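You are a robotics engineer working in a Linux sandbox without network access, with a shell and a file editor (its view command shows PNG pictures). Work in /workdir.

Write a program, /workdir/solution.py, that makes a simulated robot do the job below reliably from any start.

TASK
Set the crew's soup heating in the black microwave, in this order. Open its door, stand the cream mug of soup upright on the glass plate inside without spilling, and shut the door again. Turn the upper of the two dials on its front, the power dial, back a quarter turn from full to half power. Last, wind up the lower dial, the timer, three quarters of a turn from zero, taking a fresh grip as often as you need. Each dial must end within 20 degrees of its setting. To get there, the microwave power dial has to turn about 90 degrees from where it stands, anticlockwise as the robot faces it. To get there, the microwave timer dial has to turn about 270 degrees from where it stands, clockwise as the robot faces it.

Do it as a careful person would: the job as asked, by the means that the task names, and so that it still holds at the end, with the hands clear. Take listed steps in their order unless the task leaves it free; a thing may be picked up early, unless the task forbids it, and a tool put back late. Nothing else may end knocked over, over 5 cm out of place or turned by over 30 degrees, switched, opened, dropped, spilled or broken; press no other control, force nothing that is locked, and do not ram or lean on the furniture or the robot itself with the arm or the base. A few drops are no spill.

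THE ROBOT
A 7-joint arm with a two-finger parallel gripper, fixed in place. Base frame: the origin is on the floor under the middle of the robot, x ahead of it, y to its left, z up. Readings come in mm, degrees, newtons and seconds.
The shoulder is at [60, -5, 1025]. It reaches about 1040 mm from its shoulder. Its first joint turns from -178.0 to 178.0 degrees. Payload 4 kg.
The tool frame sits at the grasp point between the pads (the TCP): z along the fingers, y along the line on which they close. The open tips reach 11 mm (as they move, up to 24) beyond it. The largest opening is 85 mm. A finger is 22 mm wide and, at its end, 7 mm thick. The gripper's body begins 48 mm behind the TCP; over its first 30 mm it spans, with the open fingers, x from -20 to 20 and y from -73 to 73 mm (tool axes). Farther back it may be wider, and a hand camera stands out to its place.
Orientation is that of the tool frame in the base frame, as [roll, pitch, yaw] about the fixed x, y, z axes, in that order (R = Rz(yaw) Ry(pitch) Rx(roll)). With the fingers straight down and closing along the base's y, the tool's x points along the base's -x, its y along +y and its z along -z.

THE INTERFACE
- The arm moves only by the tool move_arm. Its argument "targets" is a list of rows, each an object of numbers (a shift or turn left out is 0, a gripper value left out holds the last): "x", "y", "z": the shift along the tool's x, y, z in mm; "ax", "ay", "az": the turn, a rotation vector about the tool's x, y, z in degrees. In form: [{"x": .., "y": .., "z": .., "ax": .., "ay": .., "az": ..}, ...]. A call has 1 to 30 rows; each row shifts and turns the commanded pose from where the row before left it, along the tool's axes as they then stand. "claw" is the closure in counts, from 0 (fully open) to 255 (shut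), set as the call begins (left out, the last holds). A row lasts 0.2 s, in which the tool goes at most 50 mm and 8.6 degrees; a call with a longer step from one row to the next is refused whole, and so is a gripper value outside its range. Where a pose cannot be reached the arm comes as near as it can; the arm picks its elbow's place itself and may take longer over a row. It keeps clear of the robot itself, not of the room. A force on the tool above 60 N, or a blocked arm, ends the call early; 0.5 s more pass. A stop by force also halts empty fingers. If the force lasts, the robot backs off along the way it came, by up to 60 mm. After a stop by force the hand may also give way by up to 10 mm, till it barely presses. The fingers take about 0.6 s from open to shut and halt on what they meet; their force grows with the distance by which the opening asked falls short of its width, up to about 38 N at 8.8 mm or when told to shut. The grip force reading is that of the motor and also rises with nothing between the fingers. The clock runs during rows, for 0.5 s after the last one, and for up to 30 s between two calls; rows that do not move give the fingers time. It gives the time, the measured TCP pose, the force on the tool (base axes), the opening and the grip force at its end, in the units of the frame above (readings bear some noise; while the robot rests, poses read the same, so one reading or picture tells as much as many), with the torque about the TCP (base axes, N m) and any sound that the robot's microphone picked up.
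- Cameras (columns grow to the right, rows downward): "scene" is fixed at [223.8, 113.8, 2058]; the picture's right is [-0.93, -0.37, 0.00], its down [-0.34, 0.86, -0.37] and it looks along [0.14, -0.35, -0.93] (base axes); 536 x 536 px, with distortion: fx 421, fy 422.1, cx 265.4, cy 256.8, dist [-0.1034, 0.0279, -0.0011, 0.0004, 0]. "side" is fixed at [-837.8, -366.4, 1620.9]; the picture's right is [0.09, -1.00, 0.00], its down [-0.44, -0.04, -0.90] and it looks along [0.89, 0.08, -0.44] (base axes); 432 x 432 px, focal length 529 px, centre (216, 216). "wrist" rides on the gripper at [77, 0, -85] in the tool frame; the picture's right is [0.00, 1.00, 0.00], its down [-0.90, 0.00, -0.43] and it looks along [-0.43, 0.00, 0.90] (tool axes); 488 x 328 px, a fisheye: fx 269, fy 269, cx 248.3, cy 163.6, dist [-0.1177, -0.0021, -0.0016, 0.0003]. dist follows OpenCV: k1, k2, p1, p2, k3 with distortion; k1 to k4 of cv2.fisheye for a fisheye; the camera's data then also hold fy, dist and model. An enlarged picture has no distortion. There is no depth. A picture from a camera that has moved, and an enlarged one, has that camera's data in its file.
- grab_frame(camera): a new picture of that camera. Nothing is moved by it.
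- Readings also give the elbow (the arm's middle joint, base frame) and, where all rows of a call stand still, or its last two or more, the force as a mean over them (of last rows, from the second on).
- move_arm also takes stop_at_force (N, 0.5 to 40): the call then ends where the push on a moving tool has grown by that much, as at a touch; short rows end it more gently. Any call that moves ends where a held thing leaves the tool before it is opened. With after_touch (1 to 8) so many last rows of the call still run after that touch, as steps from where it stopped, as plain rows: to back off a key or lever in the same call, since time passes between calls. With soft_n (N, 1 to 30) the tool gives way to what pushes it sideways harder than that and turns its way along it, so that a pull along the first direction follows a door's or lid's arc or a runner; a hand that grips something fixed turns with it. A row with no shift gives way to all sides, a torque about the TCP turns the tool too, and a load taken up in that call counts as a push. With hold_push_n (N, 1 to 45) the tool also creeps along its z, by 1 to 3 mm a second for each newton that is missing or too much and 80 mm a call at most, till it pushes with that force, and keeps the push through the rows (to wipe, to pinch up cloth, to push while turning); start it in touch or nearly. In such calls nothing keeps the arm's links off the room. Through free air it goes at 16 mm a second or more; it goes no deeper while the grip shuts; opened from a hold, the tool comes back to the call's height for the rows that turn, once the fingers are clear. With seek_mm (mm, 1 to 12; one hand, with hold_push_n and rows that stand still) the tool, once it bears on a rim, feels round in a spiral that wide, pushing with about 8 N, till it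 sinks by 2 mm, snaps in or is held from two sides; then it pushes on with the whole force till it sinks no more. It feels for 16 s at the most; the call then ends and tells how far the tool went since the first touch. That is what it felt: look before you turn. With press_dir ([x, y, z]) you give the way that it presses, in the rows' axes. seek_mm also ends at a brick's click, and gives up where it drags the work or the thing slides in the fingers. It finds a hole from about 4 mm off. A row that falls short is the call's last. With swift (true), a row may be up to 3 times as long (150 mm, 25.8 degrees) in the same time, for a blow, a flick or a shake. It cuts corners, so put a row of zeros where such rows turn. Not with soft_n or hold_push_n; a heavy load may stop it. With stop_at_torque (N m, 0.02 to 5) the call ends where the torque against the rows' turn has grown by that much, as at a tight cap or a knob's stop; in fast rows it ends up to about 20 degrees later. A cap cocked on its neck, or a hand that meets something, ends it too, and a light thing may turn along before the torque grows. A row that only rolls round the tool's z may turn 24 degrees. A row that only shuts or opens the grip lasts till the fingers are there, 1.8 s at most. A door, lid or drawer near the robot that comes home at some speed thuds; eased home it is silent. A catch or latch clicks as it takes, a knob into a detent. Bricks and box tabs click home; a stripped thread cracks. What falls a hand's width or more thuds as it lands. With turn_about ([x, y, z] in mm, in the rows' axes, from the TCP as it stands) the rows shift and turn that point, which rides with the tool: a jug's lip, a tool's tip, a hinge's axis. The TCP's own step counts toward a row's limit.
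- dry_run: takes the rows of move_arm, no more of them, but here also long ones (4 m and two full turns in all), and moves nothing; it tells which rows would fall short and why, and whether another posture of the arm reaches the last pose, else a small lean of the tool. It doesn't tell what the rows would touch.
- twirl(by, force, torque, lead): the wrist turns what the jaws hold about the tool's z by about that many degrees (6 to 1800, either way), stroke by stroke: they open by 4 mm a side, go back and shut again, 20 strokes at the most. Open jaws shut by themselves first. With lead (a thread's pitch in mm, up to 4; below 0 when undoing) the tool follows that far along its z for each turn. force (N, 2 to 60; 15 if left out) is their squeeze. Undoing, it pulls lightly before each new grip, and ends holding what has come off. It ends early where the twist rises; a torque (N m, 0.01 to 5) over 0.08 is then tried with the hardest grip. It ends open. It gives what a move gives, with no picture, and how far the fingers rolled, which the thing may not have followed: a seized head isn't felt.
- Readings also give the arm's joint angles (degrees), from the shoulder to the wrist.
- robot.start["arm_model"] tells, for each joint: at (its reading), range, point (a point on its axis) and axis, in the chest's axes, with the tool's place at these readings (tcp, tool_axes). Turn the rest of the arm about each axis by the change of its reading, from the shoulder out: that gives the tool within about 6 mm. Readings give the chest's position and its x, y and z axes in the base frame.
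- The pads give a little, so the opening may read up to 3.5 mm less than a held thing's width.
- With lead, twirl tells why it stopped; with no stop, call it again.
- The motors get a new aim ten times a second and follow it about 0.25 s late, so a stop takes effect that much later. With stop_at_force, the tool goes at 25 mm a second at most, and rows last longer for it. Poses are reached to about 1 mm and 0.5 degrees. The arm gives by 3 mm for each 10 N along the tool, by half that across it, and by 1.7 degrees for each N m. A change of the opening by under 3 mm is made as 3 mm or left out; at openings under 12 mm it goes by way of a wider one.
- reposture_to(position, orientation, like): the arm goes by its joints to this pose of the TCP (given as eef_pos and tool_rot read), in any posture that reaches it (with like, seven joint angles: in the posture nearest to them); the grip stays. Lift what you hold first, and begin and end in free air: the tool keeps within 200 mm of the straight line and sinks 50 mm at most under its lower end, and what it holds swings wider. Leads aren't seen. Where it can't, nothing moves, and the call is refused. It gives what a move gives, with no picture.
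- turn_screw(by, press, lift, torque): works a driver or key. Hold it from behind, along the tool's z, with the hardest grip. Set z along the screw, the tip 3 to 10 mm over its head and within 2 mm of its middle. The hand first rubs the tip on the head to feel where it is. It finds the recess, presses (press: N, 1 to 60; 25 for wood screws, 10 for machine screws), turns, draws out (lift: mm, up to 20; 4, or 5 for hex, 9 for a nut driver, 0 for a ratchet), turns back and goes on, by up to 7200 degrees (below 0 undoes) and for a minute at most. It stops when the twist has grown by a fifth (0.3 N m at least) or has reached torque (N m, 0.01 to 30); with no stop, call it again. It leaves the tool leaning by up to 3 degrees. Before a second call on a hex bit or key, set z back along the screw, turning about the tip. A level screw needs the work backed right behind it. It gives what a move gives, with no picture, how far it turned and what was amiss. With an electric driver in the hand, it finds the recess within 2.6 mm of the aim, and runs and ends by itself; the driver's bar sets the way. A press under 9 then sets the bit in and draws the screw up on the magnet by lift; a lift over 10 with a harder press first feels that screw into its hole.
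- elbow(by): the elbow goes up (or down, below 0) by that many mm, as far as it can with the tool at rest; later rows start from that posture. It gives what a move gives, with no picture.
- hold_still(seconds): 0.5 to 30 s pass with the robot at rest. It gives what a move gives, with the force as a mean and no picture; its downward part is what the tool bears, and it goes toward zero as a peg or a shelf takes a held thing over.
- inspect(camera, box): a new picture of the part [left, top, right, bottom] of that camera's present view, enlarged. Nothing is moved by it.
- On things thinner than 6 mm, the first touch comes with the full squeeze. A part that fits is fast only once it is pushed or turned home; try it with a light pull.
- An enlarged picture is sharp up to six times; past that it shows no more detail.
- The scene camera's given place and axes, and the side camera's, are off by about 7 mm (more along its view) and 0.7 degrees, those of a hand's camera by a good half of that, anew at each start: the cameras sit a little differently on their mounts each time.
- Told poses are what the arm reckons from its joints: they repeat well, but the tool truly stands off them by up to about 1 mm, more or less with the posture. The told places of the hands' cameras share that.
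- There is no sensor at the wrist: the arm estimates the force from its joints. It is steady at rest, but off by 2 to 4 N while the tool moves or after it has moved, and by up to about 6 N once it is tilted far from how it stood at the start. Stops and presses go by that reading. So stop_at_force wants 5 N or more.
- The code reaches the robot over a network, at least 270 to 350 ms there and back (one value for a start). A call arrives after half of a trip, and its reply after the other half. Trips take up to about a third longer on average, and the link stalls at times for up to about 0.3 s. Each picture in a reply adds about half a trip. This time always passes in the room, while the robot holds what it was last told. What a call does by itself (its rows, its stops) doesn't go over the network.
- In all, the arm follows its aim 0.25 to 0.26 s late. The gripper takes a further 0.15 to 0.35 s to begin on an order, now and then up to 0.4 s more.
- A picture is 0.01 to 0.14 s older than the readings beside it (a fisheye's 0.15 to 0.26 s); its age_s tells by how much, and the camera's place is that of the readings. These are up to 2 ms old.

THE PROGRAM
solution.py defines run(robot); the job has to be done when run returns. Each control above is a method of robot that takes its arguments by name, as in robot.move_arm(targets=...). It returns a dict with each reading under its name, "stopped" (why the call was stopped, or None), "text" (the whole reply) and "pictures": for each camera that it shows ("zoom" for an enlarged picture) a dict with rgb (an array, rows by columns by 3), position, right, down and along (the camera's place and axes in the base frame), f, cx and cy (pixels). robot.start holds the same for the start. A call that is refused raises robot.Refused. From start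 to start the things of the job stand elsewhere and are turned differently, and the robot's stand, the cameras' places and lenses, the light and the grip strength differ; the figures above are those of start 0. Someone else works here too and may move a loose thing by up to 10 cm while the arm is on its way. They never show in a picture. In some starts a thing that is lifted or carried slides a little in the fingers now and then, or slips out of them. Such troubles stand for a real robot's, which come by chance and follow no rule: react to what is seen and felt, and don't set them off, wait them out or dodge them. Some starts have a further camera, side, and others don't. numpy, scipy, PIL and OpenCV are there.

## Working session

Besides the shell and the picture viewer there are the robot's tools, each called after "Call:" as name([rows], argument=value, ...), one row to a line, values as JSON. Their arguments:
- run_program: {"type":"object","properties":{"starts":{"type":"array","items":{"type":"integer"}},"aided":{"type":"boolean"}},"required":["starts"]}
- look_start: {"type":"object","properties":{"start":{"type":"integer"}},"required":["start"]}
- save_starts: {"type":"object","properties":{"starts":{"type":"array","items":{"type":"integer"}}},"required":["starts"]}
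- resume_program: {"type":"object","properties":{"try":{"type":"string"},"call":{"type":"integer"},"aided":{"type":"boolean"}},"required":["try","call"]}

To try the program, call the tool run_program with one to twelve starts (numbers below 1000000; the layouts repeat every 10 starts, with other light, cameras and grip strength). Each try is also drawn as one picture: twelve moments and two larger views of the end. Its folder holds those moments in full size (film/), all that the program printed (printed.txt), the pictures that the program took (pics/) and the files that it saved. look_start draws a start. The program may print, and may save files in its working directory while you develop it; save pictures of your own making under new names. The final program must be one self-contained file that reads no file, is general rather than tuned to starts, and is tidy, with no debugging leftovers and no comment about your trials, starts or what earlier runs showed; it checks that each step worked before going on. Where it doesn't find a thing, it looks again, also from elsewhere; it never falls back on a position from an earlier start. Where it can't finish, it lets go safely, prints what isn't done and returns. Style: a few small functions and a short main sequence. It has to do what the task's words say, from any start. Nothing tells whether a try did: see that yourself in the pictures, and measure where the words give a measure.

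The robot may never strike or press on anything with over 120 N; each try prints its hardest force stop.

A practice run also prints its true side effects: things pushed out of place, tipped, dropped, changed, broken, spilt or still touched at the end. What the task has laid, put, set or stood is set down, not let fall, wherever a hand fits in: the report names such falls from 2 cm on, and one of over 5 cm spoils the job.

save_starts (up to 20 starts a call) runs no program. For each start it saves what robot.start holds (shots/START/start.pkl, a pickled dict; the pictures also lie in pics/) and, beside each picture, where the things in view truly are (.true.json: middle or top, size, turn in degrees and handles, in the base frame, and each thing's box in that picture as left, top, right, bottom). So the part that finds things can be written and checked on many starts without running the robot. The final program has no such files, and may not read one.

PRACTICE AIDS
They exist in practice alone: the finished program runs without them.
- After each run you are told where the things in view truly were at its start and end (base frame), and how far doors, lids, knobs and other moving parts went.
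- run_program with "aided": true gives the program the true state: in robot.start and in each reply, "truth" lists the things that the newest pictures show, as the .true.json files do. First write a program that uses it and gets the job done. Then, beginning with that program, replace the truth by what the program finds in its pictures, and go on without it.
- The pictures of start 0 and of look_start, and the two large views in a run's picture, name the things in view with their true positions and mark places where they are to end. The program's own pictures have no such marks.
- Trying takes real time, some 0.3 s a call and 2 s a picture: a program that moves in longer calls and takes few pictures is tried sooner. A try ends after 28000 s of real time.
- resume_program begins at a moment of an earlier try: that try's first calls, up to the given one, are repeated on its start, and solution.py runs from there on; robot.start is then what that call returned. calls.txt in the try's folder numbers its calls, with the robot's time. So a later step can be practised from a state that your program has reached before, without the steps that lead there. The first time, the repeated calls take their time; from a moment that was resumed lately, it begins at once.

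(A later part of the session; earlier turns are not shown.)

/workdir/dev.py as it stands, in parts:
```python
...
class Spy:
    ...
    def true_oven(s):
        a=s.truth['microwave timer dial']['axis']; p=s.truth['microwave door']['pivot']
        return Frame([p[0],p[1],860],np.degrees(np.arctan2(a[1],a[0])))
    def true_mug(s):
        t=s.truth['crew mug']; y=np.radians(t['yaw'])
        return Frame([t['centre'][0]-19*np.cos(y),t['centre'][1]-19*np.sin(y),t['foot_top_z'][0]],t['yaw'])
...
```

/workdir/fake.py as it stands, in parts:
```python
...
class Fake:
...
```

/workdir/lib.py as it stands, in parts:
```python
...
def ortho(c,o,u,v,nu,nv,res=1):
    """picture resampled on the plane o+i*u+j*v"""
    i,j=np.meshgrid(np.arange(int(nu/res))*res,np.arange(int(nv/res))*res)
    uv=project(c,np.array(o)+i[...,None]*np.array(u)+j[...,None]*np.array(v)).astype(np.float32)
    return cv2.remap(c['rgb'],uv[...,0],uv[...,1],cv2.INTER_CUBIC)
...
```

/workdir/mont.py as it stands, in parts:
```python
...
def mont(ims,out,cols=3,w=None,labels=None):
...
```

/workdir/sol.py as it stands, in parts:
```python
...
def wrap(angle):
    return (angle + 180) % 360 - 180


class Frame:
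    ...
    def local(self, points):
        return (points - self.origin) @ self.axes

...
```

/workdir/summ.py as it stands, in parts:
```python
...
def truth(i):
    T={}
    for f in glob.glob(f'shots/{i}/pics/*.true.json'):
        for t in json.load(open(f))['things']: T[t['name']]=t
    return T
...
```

```bash
cd /workdir && cat solution.py dev.py fake.py lib.py mont.py summ.py t10.py
```

```text
import sys; sys.path.insert(0,'/workdir')
from dev import *
def look(arm,oven):
    arm.grip(85)
    for target,h,p,r,d in [((0,-228,140),0,35,180,400),((0,-380,140),25,25,180,280),((0,-380,140),-35,25,90,280),((0,-380,140),-10,60,0,280)]:
        ways=[[viewpoint(oven,target,h+dh,p+dp,r,d)] for dh,dp in [(0,0),(-15,0),(15,0),(0,15)]]
        arm.prepare(ways,surroundings(oven,0)+clutter(oven),surroundings(oven,0)+clutter(oven))
        arm.picture(); arm.picture(box=[84,0,404,240] if d>300 else [124,0,364,240])
def top(oven,mug,heading,pitch):
    return mug.at(0,0,TOP_GRIP),oven.tool(heading,pitch)
def restage(arm,oven,mug):
    spot=oven.local(mug.origin); sh=oven.local(arm.chain.shoulder)
    radial=np.degrees(np.arctan2(*(spot-sh)[1::-1])); handle=mug.yaw-oven.yaw
    opts=[]
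    for pitch in (65,55,45):
        for h in radial+np.arange(-60,61,10):
            r=wrap(handle-h)
            if 46<abs(r)<138: continue
            for s in range(-90,61,15):
                off=abs(wrap(s+r-15))
                g=top(oven,mug,h,pitch)
                if np.linalg.norm(shifted(g,310,110)[0]-arm.chain.shoulder)>715: continue
                opts.append((abs(h-radial)+(65-pitch)*1.5+abs(s+20)*.5+2*max(0,off-15)+100*(off>40),pitch,h,s,off))
    opts.sort(); ways=[]
    for _,pitch,h,s,off in opts[:25]:
        g=top(oven,mug,h,pitch); e=top(oven,Frame(oven.at(*APRON,0)),s,pitch)
        hi=TOP+TOP_GRIP+35
        mid=lambda t:oven.tool(h+(s-h)*t,pitch)
        ways.append([shifted(g,0,75),g,shifted(g,0,110),(oven.at(-90,110,hi),mid(.4)),(oven.at(-90,-150,hi),mid(.8)),shifted(e,0,hi-TOP_GRIP),e,shifted(e,0,75)])
    k=arm.prepare(ways,surroundings(oven,DOOR_OPEN),surroundings(oven,DOOR_OPEN)+clutter(oven)); way=ways[k]; print(opts[k])
    arm.picture(); arm.picture(box=[144,60,344,260])
    arm.move(shifted(way[1],0,45)); arm.picture(box=[124,60,364,300])
    print('met',arm.feel(way[1])); arm.picture(box=[104,40,384,320])
    arm.grip(0); arm.picture(box=[104,40,384,320])
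    arm.move(shifted(way[1],0,15),10); arm.picture(box=[104,40,384,320])
    for pose in way[2:6]: arm.move(pose,30,6)
    arm.move(shifted(way[6],0,20),30); arm.picture(box=[104,40,384,320])
    print('met',arm.feel(shifted(way[6],0,-4),6,2))
    arm.do('hold_still',seconds=.5)
    arm.grip(85); arm.move(way[7],15); arm.picture(); arm.picture(box=[144,60,344,260]); arm.picture('scene')
def insert(arm,oven,mug):
    ways=[]
    for h in (15,10,20,0,30):
        if abs(wrap(mug.yaw-oven.yaw-h))>48: continue
        R=oven.tool(h,SIDE_PITCH); g=(mug.at(0,0,SIDE_GRIP),R); e=(oven.at(PLATE[0]-15,PLATE[1],PLATE[2]+SIDE_GRIP),R)
        ways.append([shifted(g,80,15),g,shifted(g,0,PLATE[2]+14),shifted(e,0,14),e,shifted(e,60,-5),shifted(e,220,-25)])
    way=ways[arm.prepare(ways,surroundings(oven,DOOR_OPEN),surroundings(oven,DOOR_OPEN)+clutter(oven)+[(mug,(-45,-45,0),(80,45,MUG_HEIGHT))])]
    arm.picture(); arm.picture(box=[124,20,364,260])
    arm.move(shifted(way[1],55)); arm.picture(box=[124,20,364,260])
    print('met',arm.feel(way[1])); arm.picture(box=[84,0,404,320])
    arm.grip(0); arm.picture(box=[84,0,404,320])
    arm.move(way[2],15); arm.picture(box=[84,0,404,320]); arm.picture('side')
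    arm.move(way[3],20); arm.picture(box=[84,0,404,320]); arm.picture('side')
    print('met',arm.feel(shifted(way[4],0,-4),6,2))
    arm.grip(85); arm.move(way[5],10); arm.move(way[6],30); arm.picture(); arm.picture(box=[164,20,324,180])
def run(robot):
    spy=Spy(robot); arm=Arm(spy); oven=spy.oven=spy.true_oven(); mug=spy.true_mug()
    try:
        look(arm,oven)
        swing_door(arm,oven,0,DOOR_OPEN)
        arm.grip(85); arm.picture('scene')
        restage(arm,oven,mug); mug=spy.true_mug(); print('mug',oven.local(mug.origin),wrap(mug.yaw-oven.yaw),spy.truth['crew mug'])
        insert(arm,oven,mug); print(spy.truth['crew mug'])
        swing_door(arm,oven,DOOR_OPEN,-.3); arm.picture('scene')
    finally: spy.save()
import sys; sys.path.insert(0,'/workdir')
import numpy as np, pickle, time
np.set_printoptions(precision=1, suppress=True, linewidth=200)
import sol
from sol import *
KNOWN=('t','eef_pos','tool_rot','contact_force','moment','opening','finger_force','joint angles','elbow','chest position','chest axes',"joints allow a turn about the tool's z of")
class Spy:
    def __init__(s,robot,start=None):
        s.r=robot; s.start=dict(start or {},**robot.start); s.Refused=robot.Refused; s.truth={}; s.log=[]; s.note(s.start); s.oven=None; s.n=0
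        if start: s.start['chest axes']=start['chest axes']
    def note(s,r):
        for t in r.get('truth',[]): s.truth[t['name']]=t
    def __getattr__(s,name):
        def f(**k):
            s.n+=1
            r=getattr(s.r,name)(**k); s.note(r); s.log.append((name,k,r))
            if 'eef_pos' in r:
                p=np.array(r['eef_pos']); p=s.oven.local(p) if s.oven else p
                print('%3d %s t%.0f'%(s.n,name[:4],r['t']),{a:(len(b) if a=='targets' else b) for a,b in k.items() if a not in('like','position','orientation')},p,'q',np.round(r['joint angles']).astype(int),'F',np.array(r['contact_force']),'M',r['moment'],'op',r['opening'],[l for l in r['text'].split('\n') if l.split(':')[0] not in KNOWN])
            return r
        return f
    def true_oven(s):
        a=s.truth['microwave timer dial']['axis']; p=s.truth['microwave door']['pivot']
        return Frame([p[0],p[1],860],np.degrees(np.arctan2(a[1],a[0])))
    def true_mug(s):
        t=s.truth['crew mug']; y=np.radians(t['yaw'])
        return Frame([t['centre'][0]-19*np.cos(y),t['centre'][1]-19*np.sin(y),t['foot_top_z'][0]],t['yaw'])
    def save(s): pickle.dump((s.start,s.log),open('log.pkl','wb'))
from dev import *
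from summ import truth
class Refused(Exception): pass
class Fake:
    Refused=Refused
    def __init__(s,i):
        s.start=pickle.load(open(f'shots/{i}/start.pkl','rb')); s.start['truth']=list(truth(i).values())
        s.K=Chain(s.start); s.q=np.array(s.start['joint angles']); s.op=85; s.t=0; s.track=[s.q]; s.nrep=0
    def reply(s,extra=''):
        p,R,_,_=s.K.forward(s.q)
        return {'stopped':None,'text':extra or 't: 0','t':s.t,'eef_pos':p,'tool_rot':Rotation.from_matrix(R).as_euler('xyz',degrees=True),'joint angles':s.q,'contact_force':[0,0,0],'moment':0,'opening':s.op,'pictures':{}}
    def move_arm(s,targets,claw=None,**k):
        assert 1<=len(targets)<=30
        if claw is not None: s.op=max(85-claw/3,12)
        p,R,_,_=s.K.forward(s.q)
        for r in targets:
            d=np.array([r.get(a,0) for a in 'xyz']); w=np.array([r.get('a'+a,0) for a in 'xyz']); s.t+=.2
            assert np.linalg.norm(d)<=50 and (np.linalg.norm(w)<=8.6 or (not w[:2].any() and abs(w[2])<=24)),r
            d=R@d
            for j in range(2):
                p=p+d/2; R=R@turn(*w/2); q,ok=s.K.solve(s.q[None],(p,R),8); s.q=q[0]; s.track.append(s.q)
            if not ok[0]: return s.reply('out of reach')
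        s.t+=.9
        return s.reply()
    def reposture_to(s,position,orientation,like):
        q,ok=s.K.solve(np.array([like]),(np.array(position),Rotation.from_euler('xyz',orientation,degrees=True).as_matrix()),10)
        s.track+=list(np.linspace(s.q,q[0],10)); s.t+=1.2+np.abs(q[0]-s.q).max()/20; s.q=q[0]; s.nrep+=1; return s.reply()
    def hold_still(s,**k): return s.reply()
    def grab_frame(s,camera): return {'pictures':{camera:None}}
    def inspect(s,**k): return {'pictures':{'zoom':None}}
import numpy as np, cv2, pickle, time
from scipy.spatial.transform import Rotation as Rot
np.set_printoptions(precision=1, suppress=True, linewidth=200)
def rz(a): return Rot.from_euler('z',a,degrees=True).as_matrix()
def rv(v): return Rot.from_rotvec(v,degrees=True).as_matrix()
def tool(yaw,pitch,roll=0):
    """z heading yaw, pitched down by pitch; roll 0: camera on top"""
    base=np.array([[0,0,1],[0,-1,0],[1,0,0]],float)
    return rz(yaw)@rv([0,pitch,0])@base@rz(roll)
class Kin:
    def __init__(s,start):
        m=start['arm_model']; C=np.array(start['chest axes']).T; o=np.array(start['chest position'])
        s.q0=np.array(m['at']); s.rng=np.array(m['range'])
        s.pt=np.array(m['point'])@C.T+o; s.ax=np.array(m['axis'])@C.T; s.ax/=np.linalg.norm(s.ax,axis=1)[:,None]
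        s.tcp=C@np.array(m['tcp'])+o; s.R=C@np.array(m['tool_axes']).T
    def fk(s,q):
        R=np.eye(3); t=np.zeros(3); P=[];A=[]
        Rs=Rot.from_rotvec(s.ax*np.radians(np.array(q)-s.q0)[:,None]).as_matrix()
        for i in range(7):
            P.append(R@s.pt[i]+t); A.append(R@s.ax[i])
            t=t+R@(s.pt[i]-Rs[i]@s.pt[i]); R=R@Rs[i]
        return R@s.tcp+t,R@s.R,np.array(P),np.array(A)
    def ik(s,p,R,q,it=60):
        q=np.array(q,float)
        for _ in range(it):
            pp,RR,P,A=s.fk(q)
            e=np.r_[(p-pp)/300,Rot.from_matrix(R@RR.T).as_rotvec()]
            if np.abs(e).max()<1e-4: break
            J=np.vstack([np.cross(A,pp-P).T/300,A.T])
            d=J.T@np.linalg.solve(J@J.T+1e-4*np.eye(6),e)
            d*=min(1,0.3/np.abs(d).max())
            q=np.clip(q+np.degrees(d),s.rng[:,0],s.rng[:,1])
        return q,np.abs(e).max()
class Arm:
    def __init__(s,robot,verbose=True):
        s.r=robot; s.last=robot.start; s.v=verbose; s.log=[]
    @property
    def p(s): return np.array(s.last['eef_pos'],float)
    @property
    def R(s): return Rot.from_euler('xyz',s.last['tool_rot'],degrees=True).as_matrix()
    @property
    def q(s): return np.array(s.last['joint angles'],float)
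    @property
    def F(s): return np.array(s.last['contact_force'],float)
    def call(s,name,**k):
        r=getattr(s.r,name)(**k)
        if 'eef_pos' in r: s.last=r
        s.log.append((name,k,{a:b for a,b in r.items()}))
        if s.v and name not in('grab_frame','inspect','dry_run'):
            print(name,'t',r.get('t'),'p',s.p,'q',s.q,'F',s.F,'M',r.get('moment'),'op',r.get('opening'),r.get('finger_force'),'stop',r['stopped'],[l for l in r['text'].split('\n') if l.split(':')[0] not in ('t','eef_pos','tool_rot','contact_force','moment','opening','finger_force','joint angles','elbow','chest position','chest axes')])
        return r
    def rows(s,poses,mm=40,deg=7,start=None):
        p,R=start or (s.p,s.R); out=[]
        for p1,R1 in poses:
            w=Rot.from_matrix(R.T@R1).as_rotvec(degrees=True); d=np.array(p1)-p
            n=max(1,int(np.ceil(max(np.linalg.norm(d)/mm,np.linalg.norm(w)/deg))))
            for i in range(n):
                l=R.T@d/n
                out.append(dict(zip(('x','y','z','ax','ay','az'),map(float,np.r_[l,w/n]))))
                R=R@rv(w/n)
            p=np.array(p1,float)
        return out
    def path(s,poses,mm=40,deg=7,**k):
        rows=s.rows(poses,mm,deg)
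        for i in range(0,len(rows),30):
            r=s.call('move_arm',targets=rows[i:i+30],**k)
            if r['stopped']: break
        return r
    def go(s,p,R=None,**k): return s.path([(p,s.R if R is None else R)],**k)
    def grip(s,claw,n=4,**k): return s.call('move_arm',targets=[{}]*n,claw=claw,**k)
    def save(s,name='log.pkl'): pickle.dump(s.log,open(name,'wb'))
class Frame:
    def __init__(s,o,yaw): s.o=np.array([o[0],o[1],0.]); s.yaw=yaw; s.R=rz(yaw)
    def P(s,*v): return s.o+s.R@np.array(v,float)
    def inv(s,p): return (np.array(p)-s.o)@s.R
    def T(s,yaw,pitch,roll=0): return tool(s.yaw+yaw,pitch,roll)
def true_frame(truth):
    T={t['name']:t for t in (truth['things'] if isinstance(truth,dict) else truth)}
    a=T['microwave timer dial']['axis']
    return Frame(T['microwave door']['pivot'],np.degrees(np.arctan2(a[1],a[0]))),T
def project(c,P):
    d=np.asarray(P,float)-c['position']
    x,y,z=d@np.array(c['right']),d@np.array(c['down']),d@np.array(c['along'])
    k=c.get('dist'); 
    if c.get('model')=='fisheye':
        r=np.hypot(x,y)+1e-9; t=np.arctan2(r,z); t2=t*t
        s=t*(1+t2*(k[0]+t2*(k[1]+t2*(k[2]+t2*k[3]))))/r; u,v=x*s,y*s
    else:
        u,v=x/z,y/z
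        if k is not None:
            r2=u*u+v*v; s=1+r2*(k[0]+r2*(k[1]+r2*k[4]))
            u,v=u*s+2*k[2]*u*v+k[3]*(r2+2*u*u), v*s+k[2]*(r2+2*v*v)+2*k[3]*u*v
    return np.stack([c['cx']+c['f']*u,c['cy']+c.get('fy',c['f'])*v],-1)
def rays(c,uv):
    uv=np.asarray(uv,float).reshape(-1,1,2)
    K=np.array([[c['f'],0,c['cx']],[0,c.get('fy',c['f']),c['cy']],[0,0,1]])
    if c.get('model')=='fisheye': n=cv2.fisheye.undistortPoints(uv,K,np.array(c['dist'],float))
    else: n=cv2.undistortPoints(uv,K,np.array(c.get('dist',np.zeros(5)),float))
    n=n.reshape(-1,2)
    return n[:,:1]*c['right']+n[:,1:]*c['down']+c['along']
def loadpic(f):
    import json
    c={k:(np.array(v) if isinstance(v,list) else v) for k,v in json.load(open(f[:-4]+'.json')).items()}
    c['rgb']=cv2.imread(f)[...,::-1].copy(); return c
def ortho(c,o,u,v,nu,nv,res=1):
    """picture resampled on the plane o+i*u+j*v"""
    i,j=np.meshgrid(np.arange(int(nu/res))*res,np.arange(int(nv/res))*res)
    uv=project(c,np.array(o)+i[...,None]*np.array(u)+j[...,None]*np.array(v)).astype(np.float32)
    return cv2.remap(c['rgb'],uv[...,0],uv[...,1],cv2.INTER_CUBIC)
def adj(c,x):
    A=np.array([c['right'],c['down'],c['along']]).T; B=A@rv(x[3:6]); d=dict(c)
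    d.update(position=c['position']+A@x[:3],right=B[:,0],down=B[:,1],along=B[:,2]); return d
def tri(O):
    A=np.zeros((3,3));b=np.zeros(3)
    for c,uv in O:
        r=rays(c,uv)[0]; r/=np.linalg.norm(r); P=np.eye(3)-np.outer(r,r); A+=P;b+=P@c['position']
    return np.linalg.solve(A,b)
def grid(im,a0,b0,res,step=50):
    H,W=im.shape[:2]
    for y in range(-1000,1200,step):
        u=int((a0-y)/res); cv2.line(im,(u,0),(u,H),(0,255,0),1); cv2.putText(im,str(y),(u+2,12),0,.35,(0,0,255))
    for x in range(-1000,1300,step):
        v=int((b0-x)/res); cv2.line(im,(0,v),(W,v),(0,255,0),1); cv2.putText(im,str(x),(0,v-2),0,.35,(0,0,255))
    return im
import sys, cv2, numpy as np
def mont(ims,out,cols=3,w=None,labels=None):
    ims=[cv2.imread(i) if isinstance(i,str) else i for i in ims]
    if w: ims=[cv2.resize(i,(w,int(i.shape[0]*w/i.shape[1])),interpolation=cv2.INTER_AREA if w<i.shape[1] else cv2.INTER_CUBIC) for i in ims]
    W=max(i.shape[1] for i in ims); rows=[]
    for k in range(0,len(ims),cols):
        r=ims[k:k+cols]; H=max(i.shape[0] for i in r)
        r=[cv2.copyMakeBorder(i,0,H-i.shape[0],0,W-i.shape[1],cv2.BORDER_CONSTANT) for i in r]
        if labels:
            for j,i in enumerate(r): cv2.putText(i,str(labels[k+j]),(4,16),0,.55,(0,255,255),2)
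        r+=[r[0]*0]*(cols-len(r)); rows.append(np.hstack(r))
    cv2.imwrite(out,np.vstack(rows))
if __name__=='__main__':
    out,cols,w=sys.argv[1],int(sys.argv[2]),int(sys.argv[3])
    mont(sys.argv[4:],out,cols,w or None,[f.split('/')[-1][:-4] for f in sys.argv[4:]])
import pickle, json, numpy as np, glob, sys
def truth(i):
    T={}
    for f in glob.glob(f'shots/{i}/pics/*.true.json'):
        for t in json.load(open(f))['things']: T[t['name']]=t
    return T
if __name__=='__main__':
  for i in range(20):
    s=pickle.load(open(f'shots/{i}/start.pkl','rb'))
    T=truth(i)
    print('---',i,list(s['pictures']), s['eef_pos'], s['tool_rot'], s['chest position'], s['arm_model']['point'][1], s['pictures']['scene']['position'], s['pictures']['scene']['f'], s['pictures']['scene']['rgb'].shape,s['pictures']['wrist']['rgb'].shape,s['pictures']['wrist']['f'])
    for n,t in T.items():
        print('   ',n,{k:v for k,v in t.items() if k not in('name','box','moves','tilt')})
from fake import *
for i in (0,2,5,8):
    f=Fake(i); spy=Spy(f); oven=spy.true_oven(); K=f.K; print('start',i)
    B=surroundings(oven,0)+clutter(oven)
    for roll in (0,90,-90):
      for target,h,p,d in [((0,-228,140),0,35,400),((0,-228,140),15,45,400),((0,-380,140),30,25,280),((0,-380,140),0,25,280),((0,-380,140),-30,25,280),((0,-380,140),0,60,280)]:
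        v=viewpoint(oven,target,h,p,roll,d); q=K.postures(v,f.q); m=K.rate(q,[v],B) if len(q) else np.array([-1])
        print('%4.0f'%m.max(),end=' ')
      print(roll)
    for pitch in (50,57,65,72):
      for psi in (0,-10,-20,-30):
        out=[]
        for a,b in ((0,90),(90,0)):
          arc=[bar_grip(oven,x,(psi,pitch,0)) for x in np.linspace(a,b,15)]; way=[shifted(arc[0],65)]+arc+[shifted(arc[-1],65)]
          q=K.postures(way[0],f.q); m=K.rate(q,way,surroundings(oven,None)) if len(q) else np.array([-1]); out.append('%3.0f/%2d'%(max(-99,m.max()),(m>20).sum()))
        print(psi,*out,end=' | ')
      print(pitch)
```

```bash
cd /workdir && ls runs/006_start0/pics && python3 mont.py v/a.png 4 400 runs/006_start0/pics/*.png && cat runs/006_start0/printed.txt | head -60
```

```text
000_scene.json
000_scene.png
000_side.json
000_side.png
000_wrist.json
000_wrist.png
005_wrist.json
005_wrist.png
006_zoom.json
006_zoom.png
011_wrist.json
011_wrist.png
012_zoom.json
012_zoom.png
017_wrist.json
017_wrist.png
018_zoom.json
018_zoom.png
024_wrist.json
024_wrist.png
025_zoom.json
025_zoom.png
046_scene.json
046_scene.png
  1 move t1 {'targets': 1, 'claw': 0} [-251.7   64.1  355.6] q [  -4    2   27   74   -1  105 -150] F [-0.2  0.2  0. ] M [-0.03, -0.04, 0.0] op 85.1 ['mean force: [0.02, -0.02, -0.02]']
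  way 0 249 85.0
  route lack 0 room -2 [  -2.   19.  115.   89.  -37.   91. -112.]
  2 repo t5 {} [-186.4  -50.6  292. ] q [  -1   12   75   83  -25   96 -129] F [ 0.2 -1.5  0.6] M [0.2, 0.16, 0.01] op 85.1 []
  3 repo t8 {} [-225.4 -227.9  317.8] q [  -2   19  115   89  -37   92 -112] F [-0.1 -1.3  1.7] M [0.25, 0.08, 0.16] op 85.1 []
  margin now [76.] [  -2.    19.1  114.7   89.   -37.1   91.5 -111.5]
  way 0 202 111.0
  route lack -51 room 101 [-88.  38.  36.  58. -52.  94. -83.]
  6 repo t13 {} [-221.7 -334.6  288.2] q [-51  26  78  74 -42 100 -81] F [ 0.8 -0.8  0.4] M [0.19, 0.13, 0.02] op 85.1 []
  7 repo t15 {} [-220.6 -353.7  279.4] q [-58  28  73  72 -43 101 -78] F [ 0.6 -1.8  0.9] M [0.47, 0.16, 0.05] op 85.1 []
  8 repo t17 {} [-130.1 -441.1  225.6] q [-88  38  36  58 -52  94 -83] F [ 0.  -2.5  0.9] M [0.42, 0.04, 0.1] op 85.1 []
  margin now [70.] [-88.   38.1  35.9  57.6 -52.   93.8 -83.4]
  way 0 248 75.0
  route lack 1 room 40 [  11.   60.   98.  120.  -30.   14. -107.]
 11 repo t22 {} [-174.6 -490.7  227.1] q [ -40   35   82   90  -44   50 -104] F [-0.4 -1.1  0.4] M [0.25, -0.17, -0.12] op 85.1 []
 12 repo t24 {} [-182.5 -482.6  235.8] q [ -32   36   88   95  -43   43 -106] F [0.3 0.2 0.1] M [-0.07, -0.09, -0.02] op 85.1 []
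 13 repo t27 {} [-114.4 -280.2  210.3] q [  11   60   99  120  -32   15 -105] F [2.5 1.4 0.6] M [0.03, 0.05, -0.08] op 85.1 []
  margin now [75.] [  10.9   60.3   98.6  119.9  -31.9   14.9 -105.3]
  way 0 236 65.0
  route lack 0 room 30 [-41.  39.  97. 113.  77. -90. -76.]
 16 repo t32 {} [-464.4 -521.8  482.6] q [-19  33 126 128  13 -32 -85] F [3.1 1.7 1.7] M [0.18, -0.1, -0.07] op 85.1 []
 17 repo t34 {} [-557.1 -524.4  495.1] q [-25  27 134 130  25 -44 -81] F [2.4 1.6 1.3] M [0.19, -0.25, 0.18] op 85.1 []
 18 repo t38 {} [ -95.9 -362.9  275.5] q [-41  35  93 113  78 -84 -74] F [ 1.5 -1.5  1.8] M [0.33, 0.26, 0.11] op 85.1 []
  margin now [64.] [-40.8  34.9  92.8 112.8  78.5 -83.9 -73.9]
 21 move t40 {'targets': 1, 'claw': 135} [ -96.  -363.1  275.9] q [-41  35  93 113  78 -84 -74] F [ 1.6 -1.1  1.9] M [0.31, 0.26, 0.09] op 39.5 ['mean force: [1.51, -1.38, 1.72]']
  way 0 187 32.0
  way 1 209 32.0
  way 2 161 33.0
  way 3 188 4.0
  way 4 207 21.0
  way 5 204 0.0
  route lack 11 room -31 [-103.   57. -106.   60. -103. -107.  -39.]
 22 repo t46 {} [ -45.7 -397.6  544.6] q [ -64   25   49  102   33  -86 -100] F [ 3.3 -0.4  2. ] M [0.28, -0.05, -0.35] op 39.5 []
 23 repo t49 {} [-253.2 -448.1  756.3] q [ -84   17   11   91  -14  -89 -129] F [2.1 0.  2.3] M [-0.07, -0.02, -0.04] op 39.5 []
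 24 repo t51 {} [-308.2 -456.6  770. ] q [ -89   16    2   88  -24  -90 -136] F [ 2.6 -0.5  2.5] M [-0.1, -0.33, 0.13] op 39.5 []
 25 repo t54 {} [-169.1 -530.5  502.3] q [-94  33 -44  76 -61 -96 -92] F [1.2 2.  1.3] M [0.04, -0.07, 0.28] op 39.5 []
 26 repo t58 {} [ -58.8 -366.7  258.4] q [-102   52  -92   63  -98 -103  -48] F [-0.4 -0.3  0.5] M [0.03, -0.12, 0.11] op 39.5 []
 27 repo t59 {} [ -52.7 -308.4  252.9] q [-104   56 -104   60 -106 -105  -38] F [ 0.9 -1.4  0. ] M [0.08, 0.19, -0.05] op 39.5 []
  margin now [36.] [-103.8   55.9 -103.6   60.  -105.7 -105.1  -37.8]
 28 move t63 {'targets': 14, 'stop_at_force': 12} [ -37.5 -317.5  188.8] q [-106   59  -98   67 -106  -97  -40] F [ 0.7 -1.3  0.5] M [0.23, 0.09, 0.18] op 39.5 []
 29 move t64 {'targets': 1, 'claw': 255} [ -36.9 -315.9  189.4] q [-105   59  -97   67 -106  -97  -40] F [ 2.8  0.1 -0.4] M [-0.06, 0.22, 0.4] op 15.2 ['mean force: [1.63, -0.66, 0.04]']
 30 move t71 {'targets': 28} [-315.3   39.5  188.6] q [ -85   14  -77  104 -162  -88 -161] F [-2.4  0.8 -2.1] M [0.32, 0.14, 0.29] op 14.1 []
door at [-315.3   39.5  188.6]
 31 move t73 {'targets': 1, 'claw': 135} [-315.3   40.1  188.7] q [ -85   13  -77  104 -162  -88 -160] F [-1.6 -2.1  0.2] M [0.26, -0.25, -0.05] op 40.5 ['mean force: [-1.75, -1.46, -0.01]']
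 32 move t75 {'targets': 3} [-306.1   54.   253.7] q [ -84   12  -78   92 -164  -99 -159] F [-0.5 -1.   0.6] M [-0.03, -0.05, 0.06] op 40.5 []
 33 move t77 {'targets': 1, 'claw': 0} [-306.2   53.7  253.4] q [ -84   12  -78   92 -164  -99 -159] F [-0.3 -1.1  0.4] M [-0.04, -0.02, 0.05] op 85.1 ['mean force: [-0.1, -0.96, 0.6]']
  way 0 182 57.0
  route lack 0 room -27 [  25.   50.   59.   60.  128.  -67. -153.]
 35 repo t82 {} [-96.9   3.7 447.5] q [ -58   12  -59   69 -121  -97 -159] F [1.2 0.3 1.8] M [0.09, 0.15, -0.01] op 85.1 []
 36 repo t85 {} [-86.2 -39.  733.2] q [ -34   14  -45   47  -78  -96 -160] F [1.9 1.5 1.7] M [0.31, -0.03, -0.3] op 85.1 []
 37 repo t88 {} [-289.1  -89.3  927. ] q [ -10   15  -29   25  -35  -96 -160] F [2.2 1.5 1.8] M [0.32, -0.2, 0.02] op 85.1 []
 38 repo t90 {} [-385.  -103.6  950.7] q [  -4   16  -28   17  -18  -96 -160] F [1.2 0.9 1.6] M [0.07, -0.05, 0.22] op 85.1 []
Traceback (most recent call last):
  File "solution.py", line 62, in run
    restage(arm,oven,mug); mug=spy.true_mug(); print('mug',oven.local(mug.origin),wrap(mug.yaw-oven.yaw),spy.truth['crew mug'])
    ~~~~~~~^^^^^^^^^^^^^^
```

View /workdir/v/a.png

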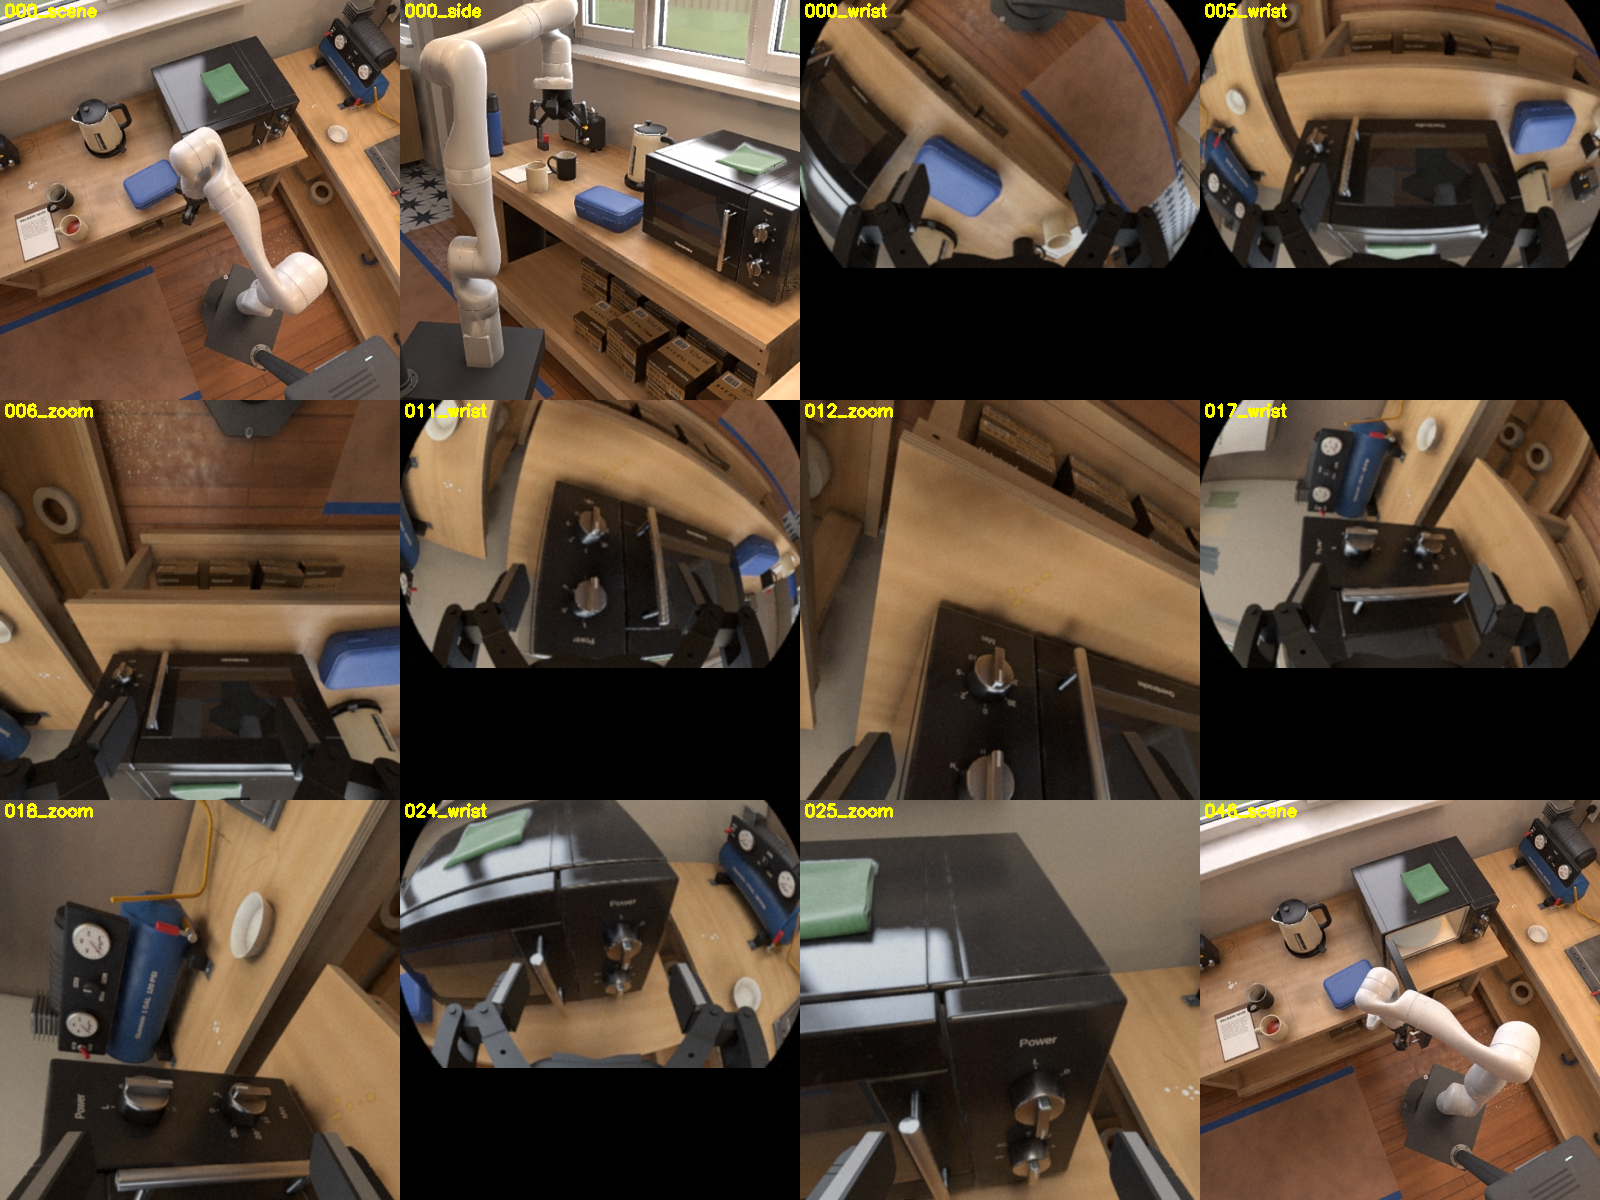

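View /workdir/start0/pics/000_side.png

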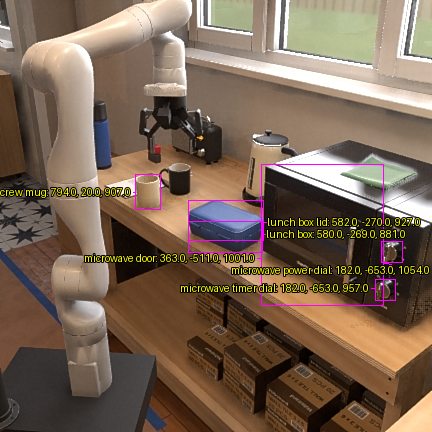

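```bash
cd /workdir && cat > t11.py <<'E'
from fake import *
from lib import ortho, project, loadpic
from mont import mont
ims=[]
for i in range(10):
    f=Fake(i); spy=Spy(f); oven=spy.true_oven(); c=f.start['pictures']['scene']
    im=ortho(c,oven.at(420,850,0),-oven.axes[:,1],-oven.axes[:,0],900,600,1.7)[...,::-1].copy()
    m=oven.local(spy.true_mug().origin); cv2.circle(im,(int((850-m[1])/1.7),int((420-m[0])/1.7)),int(39/1.7),(0,255,0),1)
    ims.append(im); print(i,m,wrap(spy.true_mug().yaw-oven.yaw))
mont(ims,'v/a.png',3,None,list(range(10)))
E
python3 t11.py
```

```text
0 [-59.2 488.9   0. ] 82.0
1 [-65.  538.9   0. ] 88.0
2 [225.2 426.    0. ] -9.0
3 [-58.7 344.4   0. ] 48.0
4 [124.7 415.2   0. ] -169.0
5 [ 26. 342.   0.] 90.0
6 [ 47.  422.7   0. ] 176.0
7 [ 30.5 386.8   0. ] 2.0
8 [ 30.3 340.    0. ] 91.0
9 [-60.3 551.9   0. ] -100.0
```

View /workdir/v/a.png

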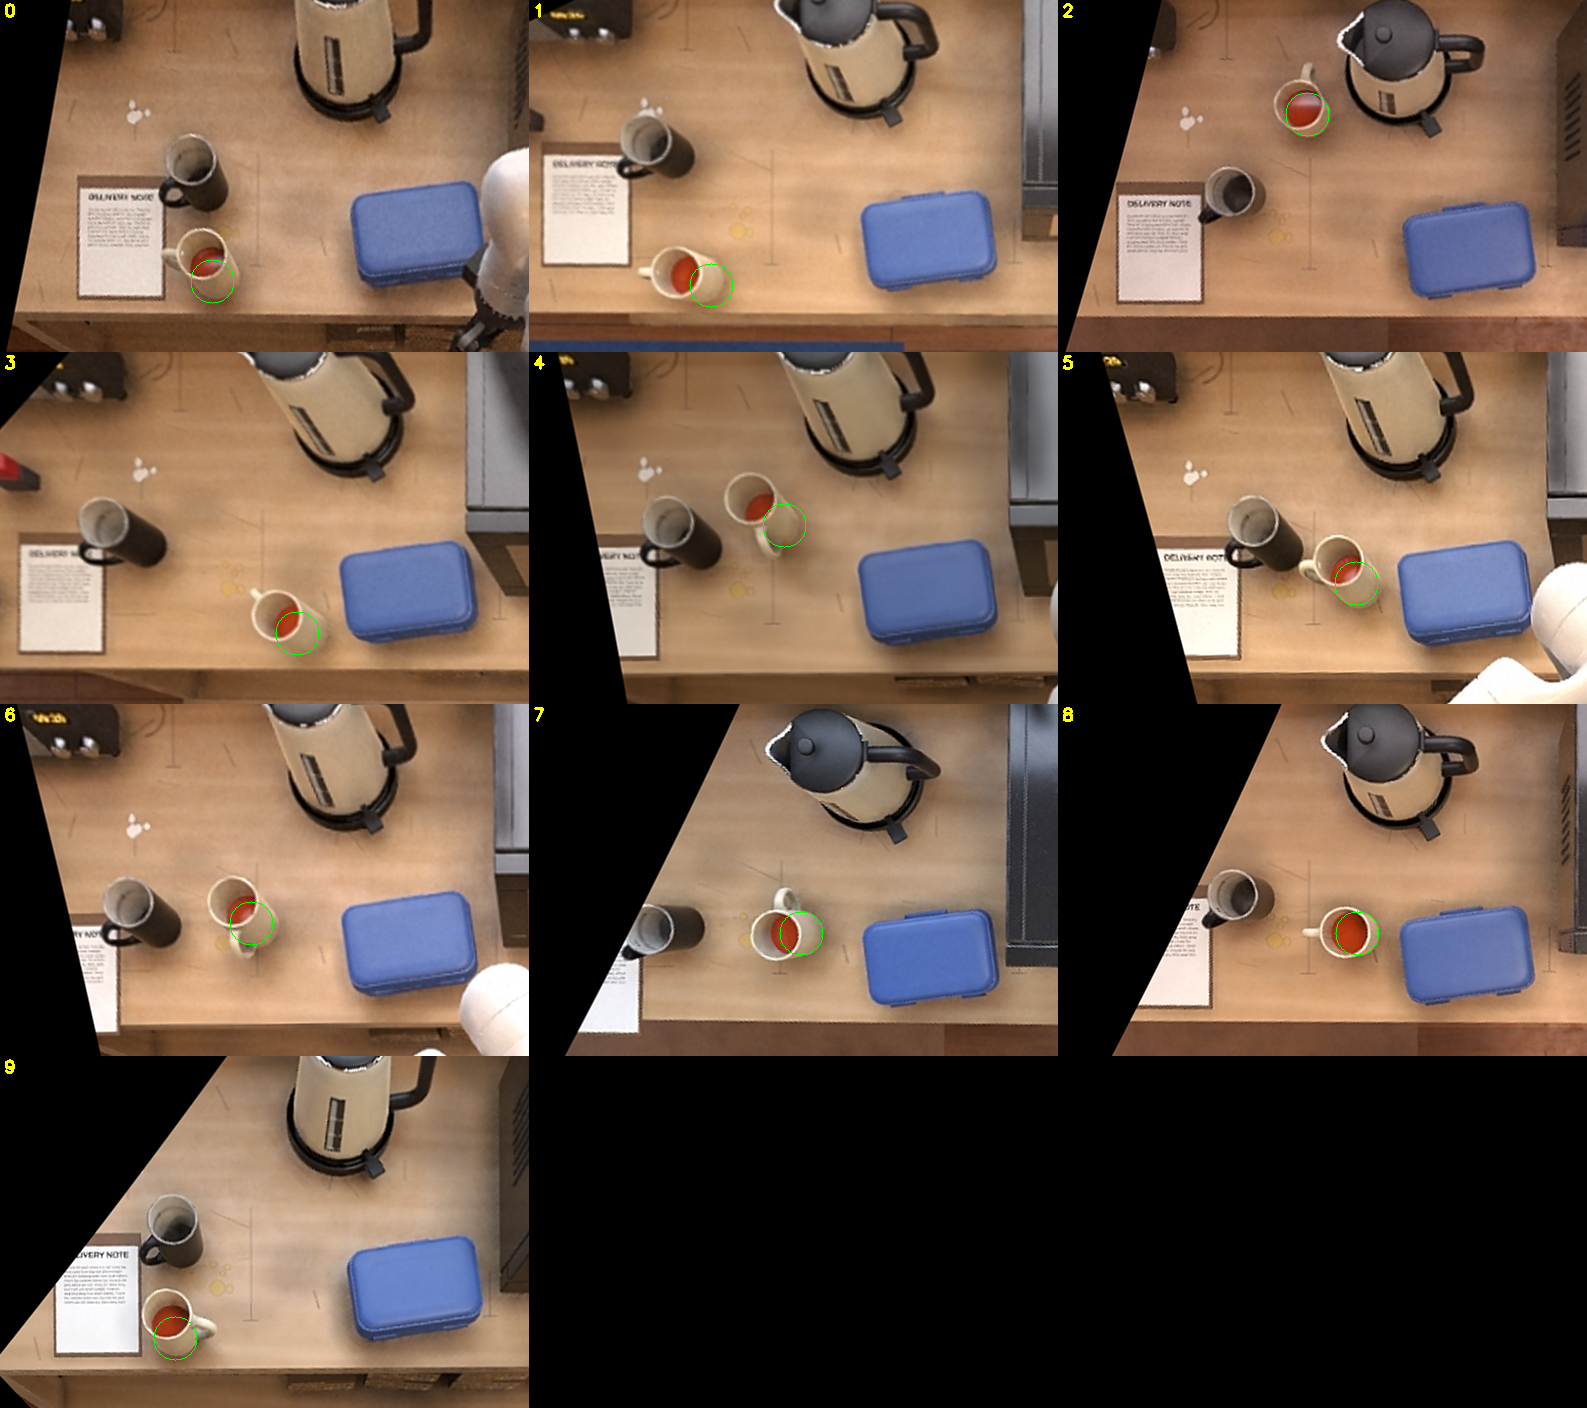

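```bash
cd /workdir && python3 - <<'E'
from summ import truth
for i in range(20):
    T=truth(i); print(i,[(n[10:15],{k:v for k,v in T[n].items() if k in('moves','angle','value','at','turn','state')}) for n in T if 'micro' in n])
print(truth(0))
E
cat runs/006_start0/calls.txt | tail -5; ls runs/006_start0
```

```text
0 [('door', {'moves': 'turns'}), ('power', {'moves': 'turns'}), ('timer', {'moves': 'turns'})]
1 [('door', {'moves': 'turns'}), ('power', {'moves': 'turns'}), ('timer', {'moves': 'turns'})]
2 [('door', {'moves': 'turns'}), ('power', {'moves': 'turns'}), ('timer', {'moves': 'turns'})]
3 [('door', {'moves': 'turns'}), ('power', {'moves': 'turns'}), ('timer', {'moves': 'turns'})]
4 [('door', {'moves': 'turns'}), ('power', {'moves': 'turns'}), ('timer', {'moves': 'turns'})]
5 [('door', {'moves': 'turns'}), ('power', {'moves': 'turns'}), ('timer', {'moves': 'turns'})]
6 [('door', {'moves': 'turns'}), ('power', {'moves': 'turns'}), ('timer', {'moves': 'turns'})]
7 [('door', {'moves': 'turns'}), ('power', {'moves': 'turns'}), ('timer', {'moves': 'turns'})]
8 [('door', {'moves': 'turns'}), ('power', {'moves': 'turns'}), ('timer', {'moves': 'turns'})]
9 [('door', {'moves': 'turns'}), ('power', {'moves': 'turns'}), ('timer', {'moves': 'turns'})]
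10 [('door', {'moves': 'turns'}), ('power', {'moves': 'turns'}), ('timer', {'moves': 'turns'})]
11 [('door', {'moves': 'turns'}), ('power', {'moves': 'turns'}), ('timer', {'moves': 'turns'})]
12 [('door', {'moves': 'turns'}), ('power', {'moves': 'turns'}), ('timer', {'moves': 'turns'})]
13 [('door', {'moves': 'turns'}), ('power', {'moves': 'turns'}), ('timer', {'moves': 'turns'})]
14 [('door', {'moves': 'turns'}), ('power', {'moves': 'turns'}), ('timer', {'moves': 'turns'})]
15 [('door', {'moves': 'turns'}), ('power', {'moves': 'turns'}), ('timer', {'moves': 'turns'})]
16 [('door', {'moves': 'turns'}), ('plate', {}), ('power', {'moves': 'turns'}), ('timer', {'moves': 'turns'})]
17 [('door', {'moves': 'turns'}), ('power', {'moves': 'turns'}), ('timer', {'moves': 'turns'})]
18 [('door', {'moves': 'turns'}), ('power', {'moves': 'turns'}), ('timer', {'moves': 'turns'})]
19 [('door', {'moves': 'turns'}), ('power', {'moves': 'turns'}), ('timer', {'moves': 'turns'})]
{'microwave door': {'name': 'microwave door', 'centre': [363.0, -511.0, 1001.0], 'handles': [[224.0, -576.0, 1001.0]], 'moves': 'turns', 'axis': [0.0, 0.0, -1.0], 'pivot': [475.0, -379.0, 995.0], 'now': 0.0, 'shut_open': [0.0, 100.0], 'box': [244, 139, 367, 220]}, 'crew mug': {'name': 'crew mug', 'centre': [794.0, 20.0, 907.0], 'size': [116.0, 78.0, 95.0], 'yaw': 37.0, 'tilt': 0, 'foot_top_z': [860.0, 955.0], 'handles': [[837.0, 52.0, 915.0]], 'box': [72, 288, 119, 322]}, 'microwave power dial': {'name': 'microwave power dial', 'centre': [182.0, -653.0, 1054.0], 'handles': [[181.0, -653.0, 1054.0]], 'moves': 'turns', 'axis': [0.71, -0.71, 0.0], 'pivot': [191.0, -663.0, 1054.0], 'now': 180.0, 'shut_open': [0.0, 180.0], 'box': [372, 152, 388, 169]}, 'microwave timer dial': {'name': 'microwave timer dial', 'centre': [182.0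, -653.0, 957.0], 'handles': [[181.0, -653.0, 957.0]], 'moves': 'turns', 'axis': [0.71, -0.71, 0.0], 'pivot': [191.0, -663.0, 957.0], 'now': 0.0, 'shut_open': [0.0, 300.0], 'box': [365, 171, 380, 186]}, 'lunch box lid': {'name': 'lunch box lid', 'centre': [582.0, -270.0, 927.0], 'handles': [[637.0, -312.0, 910.0]], 'moves': 'turns', 'axis': [-0.6, -0.8, 0.0], 'pivot': [523.0, -226.0, 904.0], 'now': -0.0, 'shut_open': [0.0, 105.0], 'box': [165, 213, 240, 280]}, 'lunch box': {'name': 'lunch box', 'centre': [580.0, -269.0, 881.0], 'size': [210.0, 138.0, 43.0], 'yaw': 53.0, 'tilt': 0, 'foot_top_z': [860.0, 903.0], 'box': [183, 255, 235, 282]}}
34 77.0 s grab_frame
35 82.0 s reposture_to
36 85.2 s reposture_to
37 88.5 s reposture_to
38 90.3 s reposture_to
calls.txt
film
film.png
log.pkl
pics
printed.txt
solution.py
```

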